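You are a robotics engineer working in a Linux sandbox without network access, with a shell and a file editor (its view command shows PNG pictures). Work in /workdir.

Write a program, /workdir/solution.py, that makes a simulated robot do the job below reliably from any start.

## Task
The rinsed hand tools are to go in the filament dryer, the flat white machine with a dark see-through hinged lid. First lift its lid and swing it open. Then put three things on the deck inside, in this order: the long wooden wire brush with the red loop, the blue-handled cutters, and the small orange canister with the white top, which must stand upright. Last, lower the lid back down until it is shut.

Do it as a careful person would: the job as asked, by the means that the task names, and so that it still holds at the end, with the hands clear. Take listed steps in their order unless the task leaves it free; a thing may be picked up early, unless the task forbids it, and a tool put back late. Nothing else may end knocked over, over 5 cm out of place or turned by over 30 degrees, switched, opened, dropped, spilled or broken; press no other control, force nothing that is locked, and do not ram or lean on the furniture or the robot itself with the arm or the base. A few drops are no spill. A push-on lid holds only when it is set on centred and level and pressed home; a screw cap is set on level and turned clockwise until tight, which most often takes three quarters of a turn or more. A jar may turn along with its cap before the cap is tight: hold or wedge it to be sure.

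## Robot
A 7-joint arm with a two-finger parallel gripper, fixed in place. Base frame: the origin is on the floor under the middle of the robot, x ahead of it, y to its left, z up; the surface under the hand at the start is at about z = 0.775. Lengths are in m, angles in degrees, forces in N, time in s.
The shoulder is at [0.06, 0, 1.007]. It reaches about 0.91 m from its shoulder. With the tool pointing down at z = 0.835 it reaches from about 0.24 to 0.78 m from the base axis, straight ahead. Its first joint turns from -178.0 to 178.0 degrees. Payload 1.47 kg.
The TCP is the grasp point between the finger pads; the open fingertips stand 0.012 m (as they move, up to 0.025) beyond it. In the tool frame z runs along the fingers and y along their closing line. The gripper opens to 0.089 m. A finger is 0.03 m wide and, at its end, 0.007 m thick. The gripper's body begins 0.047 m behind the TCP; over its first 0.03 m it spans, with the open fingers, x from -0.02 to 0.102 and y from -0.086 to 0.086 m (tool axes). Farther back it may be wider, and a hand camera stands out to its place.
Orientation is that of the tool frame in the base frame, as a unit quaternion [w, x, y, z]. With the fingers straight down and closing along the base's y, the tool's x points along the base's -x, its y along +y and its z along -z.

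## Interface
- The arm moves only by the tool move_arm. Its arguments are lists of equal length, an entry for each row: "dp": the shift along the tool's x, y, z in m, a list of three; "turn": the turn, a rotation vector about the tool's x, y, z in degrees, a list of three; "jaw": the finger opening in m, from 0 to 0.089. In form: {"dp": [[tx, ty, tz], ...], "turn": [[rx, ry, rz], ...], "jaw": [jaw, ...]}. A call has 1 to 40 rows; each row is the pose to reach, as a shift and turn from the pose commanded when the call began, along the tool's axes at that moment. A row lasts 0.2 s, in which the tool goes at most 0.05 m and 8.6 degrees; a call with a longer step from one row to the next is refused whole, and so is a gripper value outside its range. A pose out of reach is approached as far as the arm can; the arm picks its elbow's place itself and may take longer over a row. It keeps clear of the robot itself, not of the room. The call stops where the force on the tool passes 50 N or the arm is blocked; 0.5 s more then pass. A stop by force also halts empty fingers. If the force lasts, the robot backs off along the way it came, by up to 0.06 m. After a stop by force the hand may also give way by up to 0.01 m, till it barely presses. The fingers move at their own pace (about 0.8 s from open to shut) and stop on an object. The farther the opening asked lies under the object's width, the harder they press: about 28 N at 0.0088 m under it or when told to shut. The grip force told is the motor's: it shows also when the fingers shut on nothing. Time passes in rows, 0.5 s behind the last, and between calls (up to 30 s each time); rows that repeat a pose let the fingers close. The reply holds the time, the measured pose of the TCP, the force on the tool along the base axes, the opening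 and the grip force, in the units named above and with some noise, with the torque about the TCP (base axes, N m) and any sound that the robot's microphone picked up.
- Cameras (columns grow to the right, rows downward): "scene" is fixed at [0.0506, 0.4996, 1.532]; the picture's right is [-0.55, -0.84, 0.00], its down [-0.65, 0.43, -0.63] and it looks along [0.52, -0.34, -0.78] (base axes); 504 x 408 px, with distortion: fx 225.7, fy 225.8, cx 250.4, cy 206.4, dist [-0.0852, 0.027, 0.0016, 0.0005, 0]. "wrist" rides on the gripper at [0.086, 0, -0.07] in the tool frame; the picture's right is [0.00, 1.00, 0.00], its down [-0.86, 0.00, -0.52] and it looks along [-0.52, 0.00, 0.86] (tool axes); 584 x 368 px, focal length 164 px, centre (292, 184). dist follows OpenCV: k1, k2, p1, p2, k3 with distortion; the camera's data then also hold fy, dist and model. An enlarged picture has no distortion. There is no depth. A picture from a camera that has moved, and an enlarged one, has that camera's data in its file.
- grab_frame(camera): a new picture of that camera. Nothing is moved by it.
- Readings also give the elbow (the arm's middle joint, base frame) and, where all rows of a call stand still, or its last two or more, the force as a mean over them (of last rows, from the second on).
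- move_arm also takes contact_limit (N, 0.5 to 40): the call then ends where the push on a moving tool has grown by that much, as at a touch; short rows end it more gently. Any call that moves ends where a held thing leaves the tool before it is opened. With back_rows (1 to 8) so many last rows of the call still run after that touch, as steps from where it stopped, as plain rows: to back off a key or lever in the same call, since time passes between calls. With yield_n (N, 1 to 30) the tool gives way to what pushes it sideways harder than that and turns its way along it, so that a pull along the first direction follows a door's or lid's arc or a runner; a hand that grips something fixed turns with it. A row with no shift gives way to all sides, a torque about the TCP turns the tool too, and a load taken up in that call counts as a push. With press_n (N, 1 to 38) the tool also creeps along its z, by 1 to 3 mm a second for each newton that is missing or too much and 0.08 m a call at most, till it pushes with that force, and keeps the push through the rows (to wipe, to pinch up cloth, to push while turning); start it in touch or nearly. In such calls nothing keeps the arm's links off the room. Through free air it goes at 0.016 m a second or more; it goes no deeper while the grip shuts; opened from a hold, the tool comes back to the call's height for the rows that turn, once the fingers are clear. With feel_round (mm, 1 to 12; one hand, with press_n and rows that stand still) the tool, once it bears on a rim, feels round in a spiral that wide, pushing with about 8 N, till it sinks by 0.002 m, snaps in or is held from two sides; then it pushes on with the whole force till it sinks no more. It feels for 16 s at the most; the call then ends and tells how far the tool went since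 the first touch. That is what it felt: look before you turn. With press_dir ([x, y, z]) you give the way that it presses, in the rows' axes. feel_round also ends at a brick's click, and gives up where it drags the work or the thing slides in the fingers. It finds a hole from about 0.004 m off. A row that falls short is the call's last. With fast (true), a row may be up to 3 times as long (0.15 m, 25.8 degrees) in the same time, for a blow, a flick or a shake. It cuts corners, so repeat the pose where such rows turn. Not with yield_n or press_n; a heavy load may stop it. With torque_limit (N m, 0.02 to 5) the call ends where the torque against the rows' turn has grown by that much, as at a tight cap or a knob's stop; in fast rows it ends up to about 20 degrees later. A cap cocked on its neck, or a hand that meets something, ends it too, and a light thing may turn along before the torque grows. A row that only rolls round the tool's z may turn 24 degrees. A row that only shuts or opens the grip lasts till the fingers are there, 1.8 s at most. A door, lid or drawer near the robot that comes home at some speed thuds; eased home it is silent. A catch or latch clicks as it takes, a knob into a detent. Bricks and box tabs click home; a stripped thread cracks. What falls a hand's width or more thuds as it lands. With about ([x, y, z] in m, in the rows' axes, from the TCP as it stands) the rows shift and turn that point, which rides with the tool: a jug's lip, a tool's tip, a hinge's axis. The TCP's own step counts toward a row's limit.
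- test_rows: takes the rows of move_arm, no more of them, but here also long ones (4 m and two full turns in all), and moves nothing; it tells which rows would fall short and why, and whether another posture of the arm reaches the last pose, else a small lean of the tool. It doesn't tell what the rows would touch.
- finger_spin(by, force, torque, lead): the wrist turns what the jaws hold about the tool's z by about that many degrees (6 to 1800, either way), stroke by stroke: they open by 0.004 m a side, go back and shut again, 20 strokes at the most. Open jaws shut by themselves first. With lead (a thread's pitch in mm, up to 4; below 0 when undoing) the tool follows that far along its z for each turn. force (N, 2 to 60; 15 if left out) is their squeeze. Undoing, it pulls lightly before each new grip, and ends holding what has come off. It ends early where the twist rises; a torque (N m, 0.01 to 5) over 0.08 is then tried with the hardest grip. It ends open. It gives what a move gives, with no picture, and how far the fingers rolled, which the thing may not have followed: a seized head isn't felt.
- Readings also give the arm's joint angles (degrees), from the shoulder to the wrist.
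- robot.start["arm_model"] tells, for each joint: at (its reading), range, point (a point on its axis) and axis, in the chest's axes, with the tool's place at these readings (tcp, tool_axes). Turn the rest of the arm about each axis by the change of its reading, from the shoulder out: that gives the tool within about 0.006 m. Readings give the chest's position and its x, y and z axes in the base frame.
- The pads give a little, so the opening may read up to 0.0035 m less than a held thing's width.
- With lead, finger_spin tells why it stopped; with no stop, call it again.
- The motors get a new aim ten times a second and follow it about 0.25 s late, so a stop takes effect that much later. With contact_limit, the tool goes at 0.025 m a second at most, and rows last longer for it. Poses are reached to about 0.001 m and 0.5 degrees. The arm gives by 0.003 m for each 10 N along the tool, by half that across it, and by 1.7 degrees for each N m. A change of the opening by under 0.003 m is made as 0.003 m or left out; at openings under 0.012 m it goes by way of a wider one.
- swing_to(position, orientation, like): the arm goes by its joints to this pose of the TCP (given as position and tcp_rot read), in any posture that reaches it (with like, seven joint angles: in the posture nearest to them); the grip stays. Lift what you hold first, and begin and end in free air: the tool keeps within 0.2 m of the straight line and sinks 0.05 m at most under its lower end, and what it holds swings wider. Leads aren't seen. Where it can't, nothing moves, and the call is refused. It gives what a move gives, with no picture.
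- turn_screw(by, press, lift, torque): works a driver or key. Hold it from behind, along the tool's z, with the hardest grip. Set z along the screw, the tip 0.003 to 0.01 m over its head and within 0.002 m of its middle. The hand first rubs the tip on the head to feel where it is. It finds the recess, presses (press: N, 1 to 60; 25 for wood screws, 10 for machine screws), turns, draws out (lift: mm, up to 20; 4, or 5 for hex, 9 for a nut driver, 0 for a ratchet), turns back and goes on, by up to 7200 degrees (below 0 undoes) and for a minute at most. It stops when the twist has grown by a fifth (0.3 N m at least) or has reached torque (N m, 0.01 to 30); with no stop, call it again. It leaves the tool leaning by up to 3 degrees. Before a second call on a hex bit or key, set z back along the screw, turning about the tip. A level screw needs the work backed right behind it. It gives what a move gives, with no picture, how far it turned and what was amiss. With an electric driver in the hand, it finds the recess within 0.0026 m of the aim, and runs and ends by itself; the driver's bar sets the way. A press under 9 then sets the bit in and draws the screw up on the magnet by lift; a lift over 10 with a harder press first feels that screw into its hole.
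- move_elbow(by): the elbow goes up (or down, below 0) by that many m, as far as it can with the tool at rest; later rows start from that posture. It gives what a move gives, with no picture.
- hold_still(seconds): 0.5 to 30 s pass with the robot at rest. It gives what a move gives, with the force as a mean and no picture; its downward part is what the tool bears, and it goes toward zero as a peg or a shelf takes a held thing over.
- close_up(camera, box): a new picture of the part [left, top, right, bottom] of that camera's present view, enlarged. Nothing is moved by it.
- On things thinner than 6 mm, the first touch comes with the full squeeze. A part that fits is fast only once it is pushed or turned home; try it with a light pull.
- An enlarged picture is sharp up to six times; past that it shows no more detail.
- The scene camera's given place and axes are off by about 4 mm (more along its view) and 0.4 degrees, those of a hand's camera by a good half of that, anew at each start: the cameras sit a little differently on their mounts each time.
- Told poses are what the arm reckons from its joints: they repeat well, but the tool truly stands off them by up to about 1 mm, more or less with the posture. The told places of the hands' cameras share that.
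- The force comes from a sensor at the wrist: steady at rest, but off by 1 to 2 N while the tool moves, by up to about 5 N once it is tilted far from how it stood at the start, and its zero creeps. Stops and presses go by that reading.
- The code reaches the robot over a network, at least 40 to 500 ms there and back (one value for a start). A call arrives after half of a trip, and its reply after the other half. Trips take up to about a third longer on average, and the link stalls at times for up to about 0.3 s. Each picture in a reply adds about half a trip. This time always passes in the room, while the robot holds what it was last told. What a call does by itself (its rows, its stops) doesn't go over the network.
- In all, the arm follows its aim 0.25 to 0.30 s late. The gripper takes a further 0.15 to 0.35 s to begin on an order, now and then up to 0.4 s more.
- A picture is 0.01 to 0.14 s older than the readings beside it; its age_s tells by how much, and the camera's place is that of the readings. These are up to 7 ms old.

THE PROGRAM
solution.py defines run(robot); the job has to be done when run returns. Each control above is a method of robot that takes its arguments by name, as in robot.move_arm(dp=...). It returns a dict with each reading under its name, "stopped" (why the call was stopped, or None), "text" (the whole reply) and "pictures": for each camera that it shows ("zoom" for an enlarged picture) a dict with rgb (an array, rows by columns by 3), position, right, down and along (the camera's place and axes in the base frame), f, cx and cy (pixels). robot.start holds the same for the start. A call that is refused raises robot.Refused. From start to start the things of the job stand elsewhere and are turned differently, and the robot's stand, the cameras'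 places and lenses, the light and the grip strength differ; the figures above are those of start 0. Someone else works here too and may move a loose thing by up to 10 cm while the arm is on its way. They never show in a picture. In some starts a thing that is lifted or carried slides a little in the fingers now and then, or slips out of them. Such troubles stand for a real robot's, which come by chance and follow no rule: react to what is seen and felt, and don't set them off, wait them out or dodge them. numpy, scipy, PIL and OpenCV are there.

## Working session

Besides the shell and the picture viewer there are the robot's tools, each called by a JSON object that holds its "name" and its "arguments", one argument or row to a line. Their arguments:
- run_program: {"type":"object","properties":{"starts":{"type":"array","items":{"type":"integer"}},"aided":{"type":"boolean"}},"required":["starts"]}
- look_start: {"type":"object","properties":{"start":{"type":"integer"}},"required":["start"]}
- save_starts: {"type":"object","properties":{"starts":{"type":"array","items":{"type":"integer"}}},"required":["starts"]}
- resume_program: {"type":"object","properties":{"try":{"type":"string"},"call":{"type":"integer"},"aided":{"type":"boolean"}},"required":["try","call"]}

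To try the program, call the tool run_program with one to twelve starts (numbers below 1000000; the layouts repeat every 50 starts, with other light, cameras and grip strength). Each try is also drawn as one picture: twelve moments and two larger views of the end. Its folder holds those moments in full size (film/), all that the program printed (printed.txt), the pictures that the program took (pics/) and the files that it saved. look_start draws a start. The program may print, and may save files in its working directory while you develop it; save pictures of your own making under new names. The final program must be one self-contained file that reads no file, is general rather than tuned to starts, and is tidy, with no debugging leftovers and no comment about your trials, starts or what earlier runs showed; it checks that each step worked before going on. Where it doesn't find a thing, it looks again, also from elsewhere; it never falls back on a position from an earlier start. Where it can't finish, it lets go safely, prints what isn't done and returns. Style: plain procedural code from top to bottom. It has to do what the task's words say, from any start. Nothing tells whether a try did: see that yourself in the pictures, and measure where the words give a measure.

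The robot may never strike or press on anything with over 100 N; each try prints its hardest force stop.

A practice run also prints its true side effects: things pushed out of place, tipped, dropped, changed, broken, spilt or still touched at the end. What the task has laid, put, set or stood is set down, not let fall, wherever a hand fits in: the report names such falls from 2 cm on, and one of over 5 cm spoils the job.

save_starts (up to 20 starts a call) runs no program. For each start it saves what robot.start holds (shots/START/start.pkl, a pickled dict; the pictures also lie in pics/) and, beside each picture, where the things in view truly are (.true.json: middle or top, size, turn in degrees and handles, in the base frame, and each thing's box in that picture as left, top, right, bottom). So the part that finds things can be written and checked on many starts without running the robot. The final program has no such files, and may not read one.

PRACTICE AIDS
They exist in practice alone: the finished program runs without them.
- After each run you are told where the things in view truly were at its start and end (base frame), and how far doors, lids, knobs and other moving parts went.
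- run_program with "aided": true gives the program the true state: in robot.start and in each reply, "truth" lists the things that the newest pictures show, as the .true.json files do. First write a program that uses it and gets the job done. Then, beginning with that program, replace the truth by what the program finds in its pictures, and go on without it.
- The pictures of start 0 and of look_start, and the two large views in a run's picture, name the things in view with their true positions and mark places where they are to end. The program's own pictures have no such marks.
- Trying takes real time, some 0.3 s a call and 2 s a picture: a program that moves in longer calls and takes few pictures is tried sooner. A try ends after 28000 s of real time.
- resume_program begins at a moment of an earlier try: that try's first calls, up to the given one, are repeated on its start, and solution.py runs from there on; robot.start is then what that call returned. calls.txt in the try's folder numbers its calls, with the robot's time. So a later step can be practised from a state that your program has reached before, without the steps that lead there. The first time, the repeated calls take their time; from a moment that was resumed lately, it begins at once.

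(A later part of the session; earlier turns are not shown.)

{"name": "run_program", "arguments": {
  "starts": [50,20,21,22,73,74,76,78,80,82,84,86],
  "aided": true
}}

```text
start 50: the program ran to its end; ended at 264 s after 153 calls; force stops 0; side effects: none; picture: runs/021_start50/film.png
truly, at the start (base frame, m): filament dryer lid middle [0.502, 0.304, 0.888], turned to -0.0 degrees (shut 0.0, open 100.0); brass brush middle [0.304, 0.79, 0.788], turned 45.0 degrees; flush cutters middle [0.4, 0.591, 0.78], turned 11.0 degrees; spent desiccant canister middle [0.515, 0.689, 0.801], turned 133.0 degrees; isopropyl bottle cap middle [0.128, 0.498, 0.928], turned 136.0 degrees; filament dryer plug middle [0.304, 0.247, 0.83], turned 39.0 degrees; isopropyl bottle middle [0.128, 0.498, 0.854], turned 136.0 degrees
truly, at the end (base frame, m): filament dryer lid middle [0.502, 0.304, 0.888], turned to -0.0 degrees (shut 0.0, open 100.0); filament dryer middle [0.512, 0.314, 0.808], turned 135.0 degrees; filament dryer heat dial middle [0.635, 0.387, 0.824], turned to 0.0 degrees (shut 0.0, open 120.0); filament dryer plug middle [0.304, 0.247, 0.83], turned 39.0 degrees; filament dryer power switch middle [0.682, 0.35, 0.822], turned to -0.0 degrees (shut 0.0, open 44.0); filament dryer cord middle [0.408, 0.143, 0.79]; isopropyl bottle cap middle [0.128, 0.498, 0.928], turned 136.0 degrees; untrimmed phone stand middle [0.735, 0.424, 0.815], turned 135.0 degrees
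truly, parts that move: filament dryer lid turns from 0 (shut) to 100 (open) degrees: -0 at the start, -0 to 89.4 on the way, -0 at the end; filament dryer heat dial turns from 0 (shut) to 120 (open) degrees: 0 at the start, 0 to 0 on the way, 0 at the end; filament dryer power switch turns from 0 (shut) to 44 (open) degrees: -0 at the start, -0 to -0 on the way, -0 at the end; winder take up turntable turns from 0 (shut) to 360 (open) degrees: -0 at the start, -0 to -0 on the way, -0 at the end; flush cutters handle turns from 0 (shut) to 19 (open) degrees: -0 at the start, -0 to -0 on the way, -0 at the end; filament dryer start button slides from 0 (shut) to 4 (open) mm: -0 at the start, -0 to -0 on the way, -0 at the end; spool winder crank turns from 0 (shut) to 360 (open) degrees: -0 at the start, -0 to -0 on the way, -0 at the end
Done: the three things are in the dryer and its lid is shut.

start 20: the program ran to its end; ended at 278 s after 146 calls; force stops 0; side effects: none; picture: runs/021_start20/film.png
truly, at the start (base frame, m): filament dryer lid middle [0.47, -0.14, 0.888], turned to -0.0 degrees (shut 0.0, open 100.0); brass brush middle [0.673, 0.344, 0.788], turned 0.0 degrees; flush cutters middle [0.45, 0.138, 0.78], turned -121.0 degrees; spent desiccant canister middle [0.6, 0.221, 0.801], turned 58.0 degrees
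truly, at the end (base frame, m): filament dryer lid middle [0.47, -0.14, 0.888], turned to -0.0 degrees (shut 0.0, open 100.0); filament dryer middle [0.485, -0.14, 0.808], turned 90.0 degrees; filament dryer heat dial middle [0.623, -0.175, 0.824], turned to 0.0 degrees (shut 0.0, open 120.0); filament dryer power switch middle [0.63, -0.234, 0.822], turned to -0.0 degrees (shut 0.0, open 44.0); filament dryer plug middle [0.29, -0.04, 0.83], turned -6.0 degrees; untrimmed phone stand middle [0.72, -0.22, 0.815], turned 90.0 degrees; filament dryer cord middle [0.29, -0.187, 0.79]; empty spool middle [0.4, -0.434, 0.836], turned 10.0 degrees
truly, parts that move: filament dryer lid turns from 0 (shut) to 100 (open) degrees: -0 at the start, -0 to 89.4 on the way, -0 at the end; filament dryer heat dial turns from 0 (shut) to 120 (open) degrees: 0 at the start, 0 to 0 on the way, 0 at the end; filament dryer power switch turns from 0 (shut) to 44 (open) degrees: -0 at the start, -0 to -0 on the way, -0 at the end; winder take up turntable turns from 0 (shut) to 360 (open) degrees: -0 at the start, -0 to -0 on the way, -0 at the end; spool winder crank turns from 0 (shut) to 360 (open) degrees: -0 at the start, -0 to -0 on the way, -0 at the end; flush cutters handle turns from 0 (shut) to 19 (open) degrees: -0 at the start, -0 to -0 on the way, -0 at the end; filament dryer start button slides from 0 (shut) to 4 (open) mm: -0 at the start, -0 to -0 on the way, -0 at the end
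Done: the three things are in the dryer and its lid is shut.

start 21: the program ran to its end; ended at 263 s after 146 calls; force stops 0; side effects: none; picture: runs/021_start21/film.png
truly, at the start (base frame, m): filament dryer lid middle [0.502, 0.233, 0.888], turned to -0.0 degrees (shut 0.0, open 100.0); brass brush middle [0.304, 0.719, 0.788], turned 45.0 degrees; flush cutters middle [0.414, 0.458, 0.78], turned -100.0 degrees; spent desiccant canister middle [0.56, 0.66, 0.801], turned 29.0 degrees; filament dryer plug middle [0.304, 0.177, 0.83], turned 39.0 degrees; isopropyl bottle cap middle [0.128, 0.428, 0.928], turned 136.0 degrees; filament dryer middle [0.512, 0.243, 0.808], turned 135.0 degrees
truly, at the end (base frame, m): filament dryer lid middle [0.502, 0.234, 0.888], turned to -0.0 degrees (shut 0.0, open 100.0); filament dryer middle [0.512, 0.244, 0.808], turned 135.0 degrees; filament dryer heat dial middle [0.636, 0.316, 0.824], turned to 0.0 degrees (shut 0.0, open 120.0); filament dryer power switch middle [0.682, 0.279, 0.822], turned to -0.0 degrees (shut 0.0, open 44.0); filament dryer plug middle [0.304, 0.177, 0.83], turned 39.0 degrees; untrimmed phone stand middle [0.735, 0.353, 0.815], turned 135.0 degrees; filament dryer cord middle [0.407, 0.073, 0.79]; isopropyl bottle cap middle [0.128, 0.428, 0.928], turned 136.0 degrees
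truly, parts that move: filament dryer lid turns from 0 (shut) to 100 (open) degrees: -0 at the start, -0 to 89.3 on the way, -0 at the end; winder take up turntable turns from 0 (shut) to 360 (open) degrees: -0 at the start, -0 to -0 on the way, -0 at the end; spool winder crank turns from 0 (shut) to 360 (open) degrees: -0 at the start, -0 to -0 on the way, -0 at the end; filament dryer heat dial turns from 0 (shut) to 120 (open) degrees: 0 at the start, 0 to 0 on the way, 0 at the end; filament dryer power switch turns from 0 (shut) to 44 (open) degrees: -0 at the start, -0 to -0 on the way, -0 at the end; flush cutters handle turns from 0 (shut) to 19 (open) degrees: -0 at the start, -0 to -0 on the way, -0 at the end; filament dryer start button slides from 0 (shut) to 4 (open) mm: -0 at the start, -0 to -0 on the way, -0 at the end; winder supply turntable turns from 0 (shut) to 360 (open) degrees: 0 at the start, 0 to 0 on the way, 0 at the end
Done: the three things are in the dryer and its lid is shut.

start 22: the program ran to its end; ended at 338 s after 180 calls; force stops 0; side effects: none; picture: runs/021_start22/film.png
truly, at the start (base frame, m): filament dryer lid middle [0.47, -0.09, 0.888], turned to -0.0 degrees (shut 0.0, open 100.0); brass brush middle [0.673, 0.394, 0.788], turned 0.0 degrees; flush cutters middle [0.631, 0.174, 0.78], turned -115.0 degrees; spent desiccant canister middle [0.836, 0.122, 0.801], turned 36.0 degrees; isopropyl bottle cap middle [0.343, 0.312, 0.928], turned 91.0 degrees; isopropyl bottle middle [0.343, 0.312, 0.854], turned 91.0 degrees
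truly, at the end (base frame, m): filament dryer lid middle [0.47, -0.09, 0.888], turned to -0.0 degrees (shut 0.0, open 100.0); filament dryer middle [0.485, -0.09, 0.808], turned 90.0 degrees; filament dryer heat dial middle [0.623, -0.126, 0.824], turned to 0.0 degrees (shut 0.0, open 120.0); filament dryer power switch middle [0.63, -0.184, 0.822], turned to -0.0 degrees (shut 0.0, open 44.0); filament dryer plug middle [0.29, 0.01, 0.83], turned -6.0 degrees; untrimmed phone stand middle [0.72, -0.17, 0.815], turned 90.0 degrees; filament dryer cord middle [0.29, -0.137, 0.79]; isopropyl bottle cap middle [0.343, 0.312, 0.928], turned 91.0 degrees; empty spool middle [0.4, -0.384, 0.836], turned 10.0 degrees
truly, parts that move: filament dryer lid turns from 0 (shut) to 100 (open) degrees: -0 at the start, -0 to 89.5 on the way, -0 at the end; winder take up turntable turns from 0 (shut) to 360 (open) degrees: -0 at the start, -0 to -0 on the way, -0 at the end; spool winder crank turns from 0 (shut) to 360 (open) degrees: -0 at the start, -0 to -0 on the way, -0 at the end; filament dryer heat dial turns from 0 (shut) to 120 (open) degrees: 0 at the start, 0 to 0 on the way, 0 at the end; filament dryer power switch turns from 0 (shut) to 44 (open) degrees: -0 at the start, -0 to -0 on the way, -0 at the end; flush cutters handle turns from 0 (shut) to 19 (open) degrees: -0 at the start, -0 to -0 on the way, -0 at the end; filament dryer start button slides from 0 (shut) to 4 (open) mm: -0 at the start, -0 to -0 on the way, -0 at the end; winder supply turntable turns from 0 (shut) to 360 (open) degrees: 0 at the start, 0 to 0 on the way, 0 at the end
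Done: the three things are in the dryer and its lid is shut.

start 73: the program ran to its end; ended at 265 s after 139 calls; force stops 0; side effects: none; picture: runs/021_start73/film.png
truly, at the start (base frame, m): filament dryer lid middle [0.47, -0.14, 0.888], turned to -0.0 degrees (shut 0.0, open 100.0); brass brush middle [0.673, 0.344, 0.788], turned 0.0 degrees; flush cutters middle [0.704, 0.077, 0.78], turned -114.0 degrees; spent desiccant canister middle [0.845, 0.187, 0.801], turned -152.0 degrees; isopropyl bottle cap middle [0.343, 0.262, 0.928], turned 91.0 degrees; isopropyl bottle middle [0.343, 0.262, 0.854], turned 91.0 degrees; filament dryer plug middle [0.29, -0.04, 0.83], turned -6.0 degrees
truly, at the end (base frame, m): filament dryer lid middle [0.47, -0.14, 0.888], turned to -0.0 degrees (shut 0.0, open 100.0); filament dryer middle [0.485, -0.14, 0.808], turned 90.0 degrees; filament dryer heat dial middle [0.623, -0.175, 0.824], turned to 0.0 degrees (shut 0.0, open 120.0); filament dryer power switch middle [0.63, -0.234, 0.822], turned to -0.0 degrees (shut 0.0, open 44.0); filament dryer plug middle [0.29, -0.04, 0.83], turned -6.0 degrees; untrimmed phone stand middle [0.72, -0.22, 0.815], turned 90.0 degrees; filament dryer cord middle [0.29, -0.187, 0.79]
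truly, parts that move: filament dryer lid turns from 0 (shut) to 100 (open) degrees: -0 at the start, -0 to 89.3 on the way, -0 at the end; winder take up turntable turns from 0 (shut) to 360 (open) degrees: -0 at the start, -0 to -0 on the way, -0 at the end; spool winder crank turns from 0 (shut) to 360 (open) degrees: -0 at the start, -0 to -0 on the way, -0 at the end; filament dryer heat dial turns from 0 (shut) to 120 (open) degrees: 0 at the start, 0 to 0 on the way, 0 at the end; filament dryer power switch turns from 0 (shut) to 44 (open) degrees: -0 at the start, -0 to -0 on the way, -0 at the end; flush cutters handle turns from 0 (shut) to 19 (open) degrees: -0 at the start, -0 to -0 on the way, -0 at the end; filament dryer start button slides from 0 (shut) to 4 (open) mm: -0 at the start, -0 to -0 on the way, -0 at the end
Done: the three things are in the dryer and its lid is shut.

start 74: the program ran to its end; ended at 329 s after 152 calls; force stops 0; side effects: none; picture: runs/021_start74/film.png
truly, at the start (base frame, m): filament dryer lid middle [0.42, -0.24, 0.888], turned to -0.0 degrees (shut 0.0, open 100.0); brass brush middle [0.623, 0.244, 0.788], turned 0.0 degrees; flush cutters middle [0.422, 0.037, 0.78], turned 61.0 degrees; spent desiccant canister middle [0.79, -0.025, 0.801], turned -42.0 degrees; filament dryer cord middle [0.24, -0.287, 0.79]; filament dryer plug middle [0.24, -0.14, 0.83], turned -6.0 degrees
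truly, at the end (base frame, m): filament dryer lid middle [0.42, -0.24, 0.888], turned to -0.0 degrees (shut 0.0, open 100.0); filament dryer middle [0.435, -0.24, 0.808], turned 90.0 degrees; filament dryer heat dial middle [0.573, -0.275, 0.824], turned to 0.0 degrees (shut 0.0, open 120.0); filament dryer power switch middle [0.58, -0.334, 0.822], turned to -0.0 degrees (shut 0.0, open 44.0); filament dryer plug middle [0.24, -0.14, 0.83], turned -6.0 degrees; untrimmed phone stand middle [0.67, -0.32, 0.815], turned 90.0 degrees; filament dryer cord middle [0.24, -0.287, 0.79]; empty spool middle [0.35, -0.534, 0.836], turned 10.0 degrees
truly, parts that move: filament dryer lid turns from 0 (shut) to 100 (open) degrees: -0 at the start, -0 to 89.4 on the way, -0 at the end; filament dryer heat dial turns from 0 (shut) to 120 (open) degrees: 0 at the start, 0 to 0 on the way, 0 at the end; winder take up turntable turns from 0 (shut) to 360 (open) degrees: -0 at the start, -0 to -0 on the way, -0 at the end; flush cutters handle turns from 0 (shut) to 19 (open) degrees: -0 at the start, -0 to -0 on the way, -0 at the end; filament dryer power switch turns from 0 (shut) to 44 (open) degrees: -0 at the start, -0 to -0 on the way, -0 at the end; spool winder crank turns from 0 (shut) to 360 (open) degrees: -0 at the start, -0 to -0 on the way, -0 at the end; filament dryer start button slides from 0 (shut) to 4 (open) mm: -0 at the start, -0 to -0 on the way, -0 at the end; winder supply turntable turns from 0 (shut) to 360 (open) degrees: 0 at the start, 0 to 0 on the way, 0 at the end
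Done: the three things are in the dryer and its lid is shut.

start 76: the program ran to its end; ended at 261 s after 144 calls; force stops 0; side effects: none; picture: runs/021_start76/film.png
truly, at the start (base frame, m): filament dryer lid middle [0.431, 0.304, 0.888], turned to -0.0 degrees (shut 0.0, open 100.0); brass brush middle [0.233, 0.79, 0.788], turned 45.0 degrees; flush cutters middle [0.272, 0.563, 0.78], turned -99.0 degrees; spent desiccant canister middle [0.438, 0.593, 0.801], turned -74.0 degrees; isopropyl bottle cap middle [0.057, 0.499, 0.928], turned 136.0 degrees; isopropyl bottle middle [0.057, 0.499, 0.854], turned 136.0 degrees
truly, at the end (base frame, m): filament dryer lid middle [0.431, 0.304, 0.888], turned to -0.0 degrees (shut 0.0, open 100.0); filament dryer middle [0.442, 0.315, 0.808], turned 135.0 degrees; filament dryer heat dial middle [0.565, 0.387, 0.824], turned to 0.0 degrees (shut 0.0, open 120.0); filament dryer power switch middle [0.611, 0.35, 0.822], turned to -0.0 degrees (shut 0.0, open 44.0); filament dryer plug middle [0.233, 0.247, 0.83], turned 39.0 degrees; untrimmed phone stand middle [0.665, 0.424, 0.815], turned 135.0 degrees; filament dryer cord middle [0.337, 0.144, 0.79]; isopropyl bottle cap middle [0.057, 0.499, 0.928], turned 136.0 degrees
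truly, parts that move: filament dryer lid turns from 0 (shut) to 100 (open) degrees: -0 at the start, -0 to 89.3 on the way, -0 at the end; filament dryer heat dial turns from 0 (shut) to 120 (open) degrees: 0 at the start, 0 to 0 on the way, 0 at the end; flush cutters handle turns from 0 (shut) to 19 (open) degrees: -0 at the start, -0 to -0 on the way, -0 at the end; winder take up turntable turns from 0 (shut) to 360 (open) degrees: -0 at the start, -0 to -0 on the way, -0 at the end; spool winder crank turns from 0 (shut) to 360 (open) degrees: -0 at the start, -0 to -0 on the way, -0 at the end; filament dryer power switch turns from 0 (shut) to 44 (open) degrees: -0 at the start, -0 to -0 on the way, -0 at the end; filament dryer start button slides from 0 (shut) to 4 (open) mm: -0 at the start, -0 to -0 on the way, -0 at the end
Done: the three things are in the dryer and its lid is shut.

start 78: the program ran to its end; ended at 298 s after 143 calls; force stops 0; side effects: none; picture: runs/021_start78/film.png
truly, at the start (base frame, m): filament dryer lid middle [0.42, -0.54, 0.888], turned to -0.0 degrees (shut 0.0, open 100.0); brass brush middle [0.623, -0.056, 0.788], turned 0.0 degrees; flush cutters middle [0.738, -0.249, 0.78], turned 9.0 degrees; spent desiccant canister middle [0.456, -0.215, 0.801], turned -73.0 degrees; isopropyl bottle cap middle [0.293, -0.138, 0.928], turned 91.0 degrees; filament dryer plug middle [0.24, -0.44, 0.83], turned -6.0 degrees; isopropyl bottle middle [0.293, -0.138, 0.854], turned 91.0 degrees
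truly, at the end (base frame, m): filament dryer lid middle [0.42, -0.54, 0.888], turned to -0.0 degrees (shut 0.0, open 100.0); filament dryer middle [0.435, -0.54, 0.808], turned 90.0 degrees; filament dryer heat dial middle [0.573, -0.575, 0.824], turned to 0.0 degrees (shut 0.0, open 120.0); filament dryer plug middle [0.24, -0.44, 0.83], turned -6.0 degrees; filament dryer power switch middle [0.58, -0.634, 0.822], turned to -0.0 degrees (shut 0.0, open 44.0); filament dryer cord middle [0.24, -0.587, 0.79]; untrimmed phone stand middle [0.67, -0.62, 0.815], turned 90.0 degrees; isopropyl bottle cap middle [0.293, -0.138, 0.928], turned 91.0 degrees
truly, parts that move: filament dryer lid turns from 0 (shut) to 100 (open) degrees: -0 at the start, -0 to 89.4 on the way, -0 at the end; filament dryer heat dial turns from 0 (shut) to 120 (open) degrees: 0 at the start, 0 to 0 on the way, 0 at the end; filament dryer power switch turns from 0 (shut) to 44 (open) degrees: -0 at the start, -0 to -0 on the way, -0 at the end; flush cutters handle turns from 0 (shut) to 19 (open) degrees: -0 at the start, -0 to -0 on the way, -0 at the end; filament dryer start button slides from 0 (shut) to 4 (open) mm: -0 at the start, -0 to -0 on the way, -0 at the end; spool winder crank turns from 0 (shut) to 360 (open) degrees: -0 at the start, -0 to -0 on the way, -0 at the end; winder take up turntable turns from 0 (shut) to 360 (open) degrees: -0 at the start, -0 to -0 on the way, -0 at the end
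Done: the three things are in the dryer and its lid is shut.

start 80: the program ran to its end; ended at 340 s after 178 calls; force stops 0; side effects: none; picture: runs/021_start80/film.png
truly, at the start (base frame, m): filament dryer lid middle [0.339, -0.466, 0.888], turned to -0.0 degrees (shut 0.0, open 100.0); brass brush middle [0.825, -0.268, 0.788], turned -45.0 degrees; flush cutters middle [0.708, -0.409, 0.78], turned -88.0 degrees; spent desiccant canister middle [0.562, -0.303, 0.801], turned 81.0 degrees; isopropyl bottle cap middle [0.534, -0.092, 0.928], turned 46.0 degrees; filament dryer plug middle [0.283, -0.269, 0.83], turned -51.0 degrees
truly, at the end (base frame, m): filament dryer lid middle [0.34, -0.466, 0.888], turned to -0.0 degrees (shut 0.0, open 100.0); filament dryer middle [0.35, -0.477, 0.808], turned 45.0 degrees; filament dryer heat dial middle [0.423, -0.6, 0.824], turned to 0.0 degrees (shut 0.0, open 120.0); filament dryer plug middle [0.283, -0.269, 0.83], turned -51.0 degrees; filament dryer power switch middle [0.386, -0.646, 0.822], turned to -0.0 degrees (shut 0.0, open 44.0); filament dryer cord middle [0.179, -0.372, 0.79]; isopropyl bottle cap middle [0.534, -0.092, 0.928], turned 46.0 degrees; untrimmed phone stand middle [0.46, -0.7, 0.815], turned 45.0 degrees
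truly, parts that move: filament dryer lid turns from 0 (shut) to 100 (open) degrees: -0 at the start, -0 to 89.3 on the way, -0 at the end; filament dryer start button slides from 0 (shut) to 4 (open) mm: -0 at the start, -0 to -0 on the way, -0 at the end; filament dryer heat dial turns from 0 (shut) to 120 (open) degrees: 0 at the start, 0 to 0 on the way, 0 at the end; filament dryer power switch turns from 0 (shut) to 44 (open) degrees: -0 at the start, -0 to -0 on the way, -0 at the end; winder take up turntable turns from 0 (shut) to 360 (open) degrees: -0 at the start, -0 to -0 on the way, -0 at the end; spool winder crank turns from 0 (shut) to 360 (open) degrees: -0 at the start, -0 to -0 on the way, -0 at the end; flush cutters handle turns from 0 (shut) to 19 (open) degrees: -0 at the start, -0 to -0 on the way, -0 at the end
Done: the three things are in the dryer and its lid is shut.

start 82: the program ran to its end; ended at 366 s after 172 calls; force stops 0; side effects: none; picture: runs/021_start82/film.png
truly, at the start (base frame, m): filament dryer lid middle [0.466, 0.268, 0.888], turned to -0.0 degrees (shut 0.0, open 100.0); brass brush middle [0.269, 0.755, 0.788], turned 45.0 degrees; flush cutters middle [0.364, 0.529, 0.78], turned -152.0 degrees; spent desiccant canister middle [0.376, 0.644, 0.801], turned -152.0 degrees; filament dryer plug middle [0.269, 0.212, 0.83], turned 39.0 degrees
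truly, at the end (base frame, m): filament dryer lid middle [0.466, 0.268, 0.888], turned to -0.0 degrees (shut 0.0, open 100.0); filament dryer middle [0.477, 0.279, 0.808], turned 135.0 degrees; filament dryer heat dial middle [0.6, 0.352, 0.824], turned to 0.0 degrees (shut 0.0, open 120.0); filament dryer power switch middle [0.646, 0.315, 0.822], turned to -0.0 degrees (shut 0.0, open 44.0); filament dryer plug middle [0.269, 0.212, 0.83], turned 39.0 degrees; filament dryer cord middle [0.372, 0.108, 0.79]; untrimmed phone stand middle [0.7, 0.389, 0.815], turned 135.0 degrees; isopropyl bottle cap middle [0.093, 0.463, 0.928], turned 136.0 degrees
truly, parts that move: filament dryer lid turns from 0 (shut) to 100 (open) degrees: -0 at the start, -0 to 89.3 on the way, -0 at the end; filament dryer heat dial turns from 0 (shut) to 120 (open) degrees: 0 at the start, 0 to 0 on the way, 0 at the end; winder take up turntable turns from 0 (shut) to 360 (open) degrees: -0 at the start, -0 to -0 on the way, -0 at the end; spool winder crank turns from 0 (shut) to 360 (open) degrees: -0 at the start, -0 to -0 on the way, -0 at the end; filament dryer power switch turns from 0 (shut) to 44 (open) degrees: -0 at the start, -0 to -0 on the way, -0 at the end; flush cutters handle turns from 0 (shut) to 19 (open) degrees: -0 at the start, -0 to -0 on the way, -0 at the end; winder supply turntable turns from 0 (shut) to 360 (open) degrees: 0 at the start, 0 to 0 on the way, 0 at the end; filament dryer start button slides from 0 (shut) to 4 (open) mm: -0 at the start, -0 to -0 on the way, -0 at the end
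Done: the three things are in the dryer and its lid is shut.

start 84: the program ran to its end; ended at 306 s after 171 calls; force stops 0; side effects: none; picture: runs/021_start84/film.png
truly, at the start (base frame, m): filament dryer lid middle [0.502, 0.233, 0.888], turned to -0.0 degrees (shut 0.0, open 100.0); brass brush middle [0.304, 0.719, 0.788], turned 45.0 degrees; flush cutters middle [0.55, 0.597, 0.78], turned 154.0 degrees; spent desiccant canister middle [0.32, 0.514, 0.801], turned 58.0 degrees; isopropyl bottle cap middle [0.128, 0.428, 0.928], turned 136.0 degrees
truly, at the end (base frame, m): filament dryer lid middle [0.502, 0.233, 0.888], turned to -0.0 degrees (shut 0.0, open 100.0); filament dryer middle [0.512, 0.244, 0.808], turned 135.0 degrees; filament dryer heat dial middle [0.635, 0.316, 0.824], turned to 0.0 degrees (shut 0.0, open 120.0); filament dryer power switch middle [0.682, 0.28, 0.822], turned to -0.0 degrees (shut 0.0, open 44.0); filament dryer plug middle [0.304, 0.177, 0.83], turned 39.0 degrees; untrimmed phone stand middle [0.735, 0.354, 0.815], turned 135.0 degrees; filament dryer cord middle [0.408, 0.073, 0.79]; isopropyl bottle cap middle [0.128, 0.428, 0.928], turned 136.0 degrees
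truly, parts that move: filament dryer lid turns from 0 (shut) to 100 (open) degrees: -0 at the start, -0 to 89.2 on the way, -0 at the end; spool winder crank turns from 0 (shut) to 360 (open) degrees: -0 at the start, -0 to -0 on the way, -0 at the end; winder take up turntable turns from 0 (shut) to 360 (open) degrees: -0 at the start, -0 to -0 on the way, -0 at the end; winder supply turntable turns from 0 (shut) to 360 (open) degrees: 0 at the start, 0 to 0 on the way, 0 at the end; filament dryer heat dial turns from 0 (shut) to 120 (open) degrees: 0 at the start, 0 to 0 on the way, 0 at the end; filament dryer power switch turns from 0 (shut) to 44 (open) degrees: -0 at the start, -0 to -0 on the way, -0 at the end; flush cutters handle turns from 0 (shut) to 19 (open) degrees: -0 at the start, -0 to -0 on the way, -0 at the end; filament dryer start button slides from 0 (shut) to 4 (open) mm: -0 at the start, -0 to -0 on the way, -0 at the end
Done: the three things are in the dryer and its lid is shut.

start 86: the program ran to its end; ended at 276 s after 154 calls; force stops 0; side effects: none; picture: runs/021_start86/film.png
truly, at the start (base frame, m): filament dryer lid middle [0.502, 0.304, 0.888], turned to -0.0 degrees (shut 0.0, open 100.0); brass brush middle [0.304, 0.79, 0.788], turned 45.0 degrees; flush cutters middle [0.572, 0.628, 0.78], turned -107.0 degrees; spent desiccant canister middle [0.407, 0.514, 0.801], turned -25.0 degrees; isopropyl bottle cap middle [0.128, 0.498, 0.928], turned 136.0 degrees
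truly, at the end (base frame, m): filament dryer lid middle [0.502, 0.303, 0.888], turned to -0.0 degrees (shut 0.0, open 100.0); filament dryer middle [0.512, 0.314, 0.808], turned 135.0 degrees; filament dryer start button middle [0.537, 0.478, 0.819], slid to -0.0 (shut 0.0, open 0.004); filament dryer heat dial middle [0.635, 0.387, 0.824], turned to 0.0 degrees (shut 0.0, open 120.0); filament dryer plug middle [0.304, 0.247, 0.83], turned 39.0 degrees; filament dryer power switch middle [0.682, 0.35, 0.822], turned to -0.0 degrees (shut 0.0, open 44.0); filament dryer cord middle [0.408, 0.143, 0.79]; isopropyl bottle cap middle [0.128, 0.498, 0.928], turned 136.0 degrees; untrimmed phone stand middle [0.735, 0.424, 0.815], turned 135.0 degrees
truly, parts that move: filament dryer lid turns from 0 (shut) to 100 (open) degrees: -0 at the start, -0 to 89.5 on the way, -0 at the end; filament dryer heat dial turns from 0 (shut) to 120 (open) degrees: 0 at the start, 0 to 0 on the way, 0 at the end; winder take up turntable turns from 0 (shut) to 360 (open) degrees: -0 at the start, -0 to -0 on the way, -0 at the end; filament dryer power switch turns from 0 (shut) to 44 (open) degrees: -0 at the start, -0 to -0 on the way, -0 at the end; flush cutters handle turns from 0 (shut) to 19 (open) degrees: -0 at the start, -0 to -0 on the way, -0 at the end; filament dryer start button slides from 0 (shut) to 4 (open) mm: -0 at the start, -0 to -0 on the way, -0 at the end; spool winder crank turns from 0 (shut) to 360 (open) degrees: -0 at the start, -0 to -0 on the way, -0 at the end; winder supply turntable turns from 0 (shut) to 360 (open) degrees: 0 at the start, 0 to 0 on the way, 0 at the end
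Done: the three things are in the dryer and its lid is shut.
```

```bash
cd /workdir; sh lg.sh 021; grep -h -E "swing off|refused" runs/021*/log.txt | head
```

```text
== runs/021_start20 Done: the three things are in the dryer and its lid is shut.
| H | bru 2,0,10,0,0,15,-40 c4.3 w25 drawn23 low0 | bru 2,0,10,0,0,0,-20 c4.1 w25 drawn23 low0 | bru 0,0,20,0,0,0,-20 c0.5 w16 low0 off0 wall31 | cut 0,0,10,0,0,0,0 c1.5 w12 low6 off1 wall20 | can 9,180,-30,0,0,0,0 c0.9 w44 low18 off4 wall54 | H lid1.0 lid0.3
== runs/021_start21 Done: the three things are in the dryer and its lid is shut.
| H | bru 2,180,-10,5,0,0,-40 c4.4 w25 drawn21 low0 | bru 0,0,20,0,0,0,-40 c0.6 w16 low2 off10 wall24 | cut 0,0,10,0,0,0,0 c1.6 w12 low-2 off0 wall17 | can 2,0,40,0,0,0,-60 c1.7 w44 low-1 off1 wall52 | H lid1.0 lid0.3
== runs/021_start22 Done: the three things are in the dryer and its lid is shut.
| H | bru 2,180,0,5,0,30,-80 c4.7 w26 drawn22 low0 | bru 2,180,0,5,0,0,-80 c4.5 w26 drawn23 low0 | bru 0,180,-20,5,0,0,-80 c1.1 w16 low-2 off3 wall24 | cut 3,0,10,0,0,0,0 c1.6 w0 FAILED#108 z0.8021 | cut 3,180,0,0,0,0,0 c1.4 w12 low-2 off4 wall21 | can 13,180,40,0,0,0,-60 c1.3 w44 low-1 off4 wall53 | H lid1.0 lid-1.2
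== runs/021_start50 Done: the three things are in the dryer and its lid is shut.
| H | bru 2,0,40,-10,0,0,-80 c5.8 w14 drawn14 low2 | bru 0,0,30,-10,0,0,-80 c1.7 w16 low0 off1 wall28 | cut 3,180,0,0,0,0,-40 c2.2 w12 low-2 off1 wall18 | can 4,0,40,0,0,0,-60 c1.8 | can 1,0,40,0,0,0,-40 c1.6 w43 low-1 off0 wall43 | H lid1.0 lid0.3
== runs/021_start73 Done: the three things are in the dryer and its lid is shut.
| H | bru 2,180,0,0,0,-30,-20 c4.3 w25 drawn23 low0 | bru 0,0,20,0,0,0,0 c0.3 w16 low0 off1 wall28 | cut 3,0,10,0,0,0,0 c1.6 w12 low-3 off2 wall21 | can 13,180,40,0,0,0,-40 c1.2 w44 low0 off1 wall54 | H lid1.0 lid0.1
== runs/021_start74 Done: the three things are in the dryer and its lid is shut.
| H | bru 2,0,10,0,0,0,0 c4.0 w26 drawn24 low0 | bru 0,180,20,0,0,0,0 c0.2 w0 FAILED#60 z0.8033 | bru 0,180,-20,0,0,0,0 c0.4 w16 low0 off0 wall29 | cut 3,180,-10,0,0,0,0 c1.6 w12 low-2 off1 wall17 | can 13,180,40,0,0,0,0 c0.9 w44 low0 off2 wall53 | H lid1.0 lid0.2
== runs/021_start76 Done: the three things are in the dryer and its lid is shut.
| H | bru 2,0,30,-5,0,0,-80 c5.1 w27 drawn27 low0 | bru 0,0,30,-5,0,0,-60 c1.1 w16 low0 off2 wall28 | cut 0,0,-30,0,0,0,-40 c1.9 w11 low1 off7 wall23 | can 0,0,30,0,0,0,-40 c0.8 w44 low-2 off2 wall42 | H lid1.0 lid-0.1
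== runs/021_start78 Done: the three things are in the dryer and its lid is shut.
| H | bru 2,180,0,0,0,0,0 c4.0 w26 drawn23 low0 | bru 0,180,20,0,0,0,0 c0.3 w16 NOTCARRIED#51 z0.8905 left | bru 0,180,30,0,0,0,0 c0.2 w16 low0 off1 wall28 | cut 3,180,10,0,0,0,0 c1.4 w12 low-2 off1 wall20 | can 3,180,50,0,0,0,0 c1.3 w44 low0 off1 wall55 | H lid1.0 lid-0.0
== runs/021_start80 Done: the three things are in the dryer and its lid is shut.
| H | bru 2,0,10,-15,0,-45,-40 c6.0 w0 FAILED#40 z0.8144 | bru 2,0,30,-15,0,-45,-40 c7.6 w14 drawn14 low0 | bru 0,0,30,0,0,0,-20 c0.6 FAILED#68 z0.8164 force | bru 1,0,30,0,0,0,0 c1.1 w16 low1 off0 wall29 | cut 0,0,10,0,0,0,-40 c2.4 w12 NOTCARRIED#107 z0.8923 left | cut 3,0,10,-5,0,0,-20 c2.2 w12 low-2 off1 wall20 | can 3,180,40,0,0,0,-20 c1.3 w43 low0 off2 wall43 | H lid1.0 lid-0.0
== runs/021_start82 Done: the three things are in the dryer and its lid is shut.
| H | bru 2,0,10,-15,12,-45,-20 c7.0 w0 FAILED#52 z0.8146 left | bru 2,180,0,15,12,15,-80 c10.6 | bru 2,0,30,-10,24,-30,-40 c8.6 | bru 2,0,40,-15,24,-30,-40 c12.3 | bru 2,0,40,-15,24,-30,-40 c13.8 | bru 2,0,40,-15,24,-30,-40 c15.3 | bru 2,0,40,-15,24,-30,-40 c16.8 w18 drawn18 low0 | bru 0,180,10,15,0,0,-40 c2.7 w17 low-1 off1 wall29 | cut 3,0,-10,0,0,0,0 c1.9 w12 low-2 off2 wall15 | can 1,0,40,0,0,0,-20 c1.5 w44 low0 off2 wall53 | H lid1.0 lid-1.2
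== runs/021_start84 Done: the three things are in the dryer and its lid is shut.
| H | bru 2,180,-10,5,0,0,-40 c4.4 w25 drawn23 low-1 | bru 0,0,20,0,0,0,-40 c0.6 w16 low0 off5 wall26 | cut 3,180,30,-5,0,0,-60 c2.0 w11 low13 off38 wall24 | cut 0,180,40,0,0,0,0 c2.5 w11 low-1 off1 wall22 | can 8,180,20,0,0,0,-20 c0.8 w44 low6 off3 wall42 | H lid1.0 lid0.3
== runs/021_start86 Done: the three things are in the dryer and its lid is shut.
| H | bru 2,0,40,-10,0,0,-80 c5.3 w14 drawn14 low2 | bru 0,0,30,-10,0,0,-80 c1.6 w16 low-1 off2 wall31 | cut 3,0,30,5,0,0,-60 c3.1 w12 low-1 off2 wall25 | can 13,180,40,0,0,0,0 c1.4 w44 low0 off1 wall51 | H lid1.0 lid-0.1
   swing off [ 3.  0. -4. -0.  0.  0.  0.] at [ -34.    2.    0.   89.   12.   97. -123.]
   swing off [ 6.  0. -6. -0.  0.  0. -0.] at [ -32.    5.    0.  103.   13.   80. -125.]
   swing off [-2. -1.  4.  0. -3. -1.  1.] at [ 47.  49. -40.  70.  42.  70. -84.]
   swing off [-18.   0.  18.  -0.  -1.   0.   1.] at [ 29.   2.   0. 131. -14.  47.  95.]
   swing off [ 3.  0. -4.  0.  1.  0. -1.] at [-14.  14.   0. 111.  -1.  86.  -2.]
   swing off [-5. -0.  5.  0. -1. -0.  1.] at [ 43.   6.   0.  85. -15.  92. 103.]
   swing off [-3.  0.  4. -0. -1.  0.  0.] at [ 69.   3.   0. 101. -10.  65.  42.]
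   swing off [-3.  0.  4. -0. -1.  0.  0.] at [ 69.   3.   0. 101. -10.  65.  42.]
   swing off [-2.  0.  4. -0. -3.  0.  1.] at [43. 43.  0. 43. -4. 79. 14.]
   swing off [-2. -1.  4.  0. -3. -2.  1.] at [ 78.  56. -40.  60.  54.  71. -83.]
```

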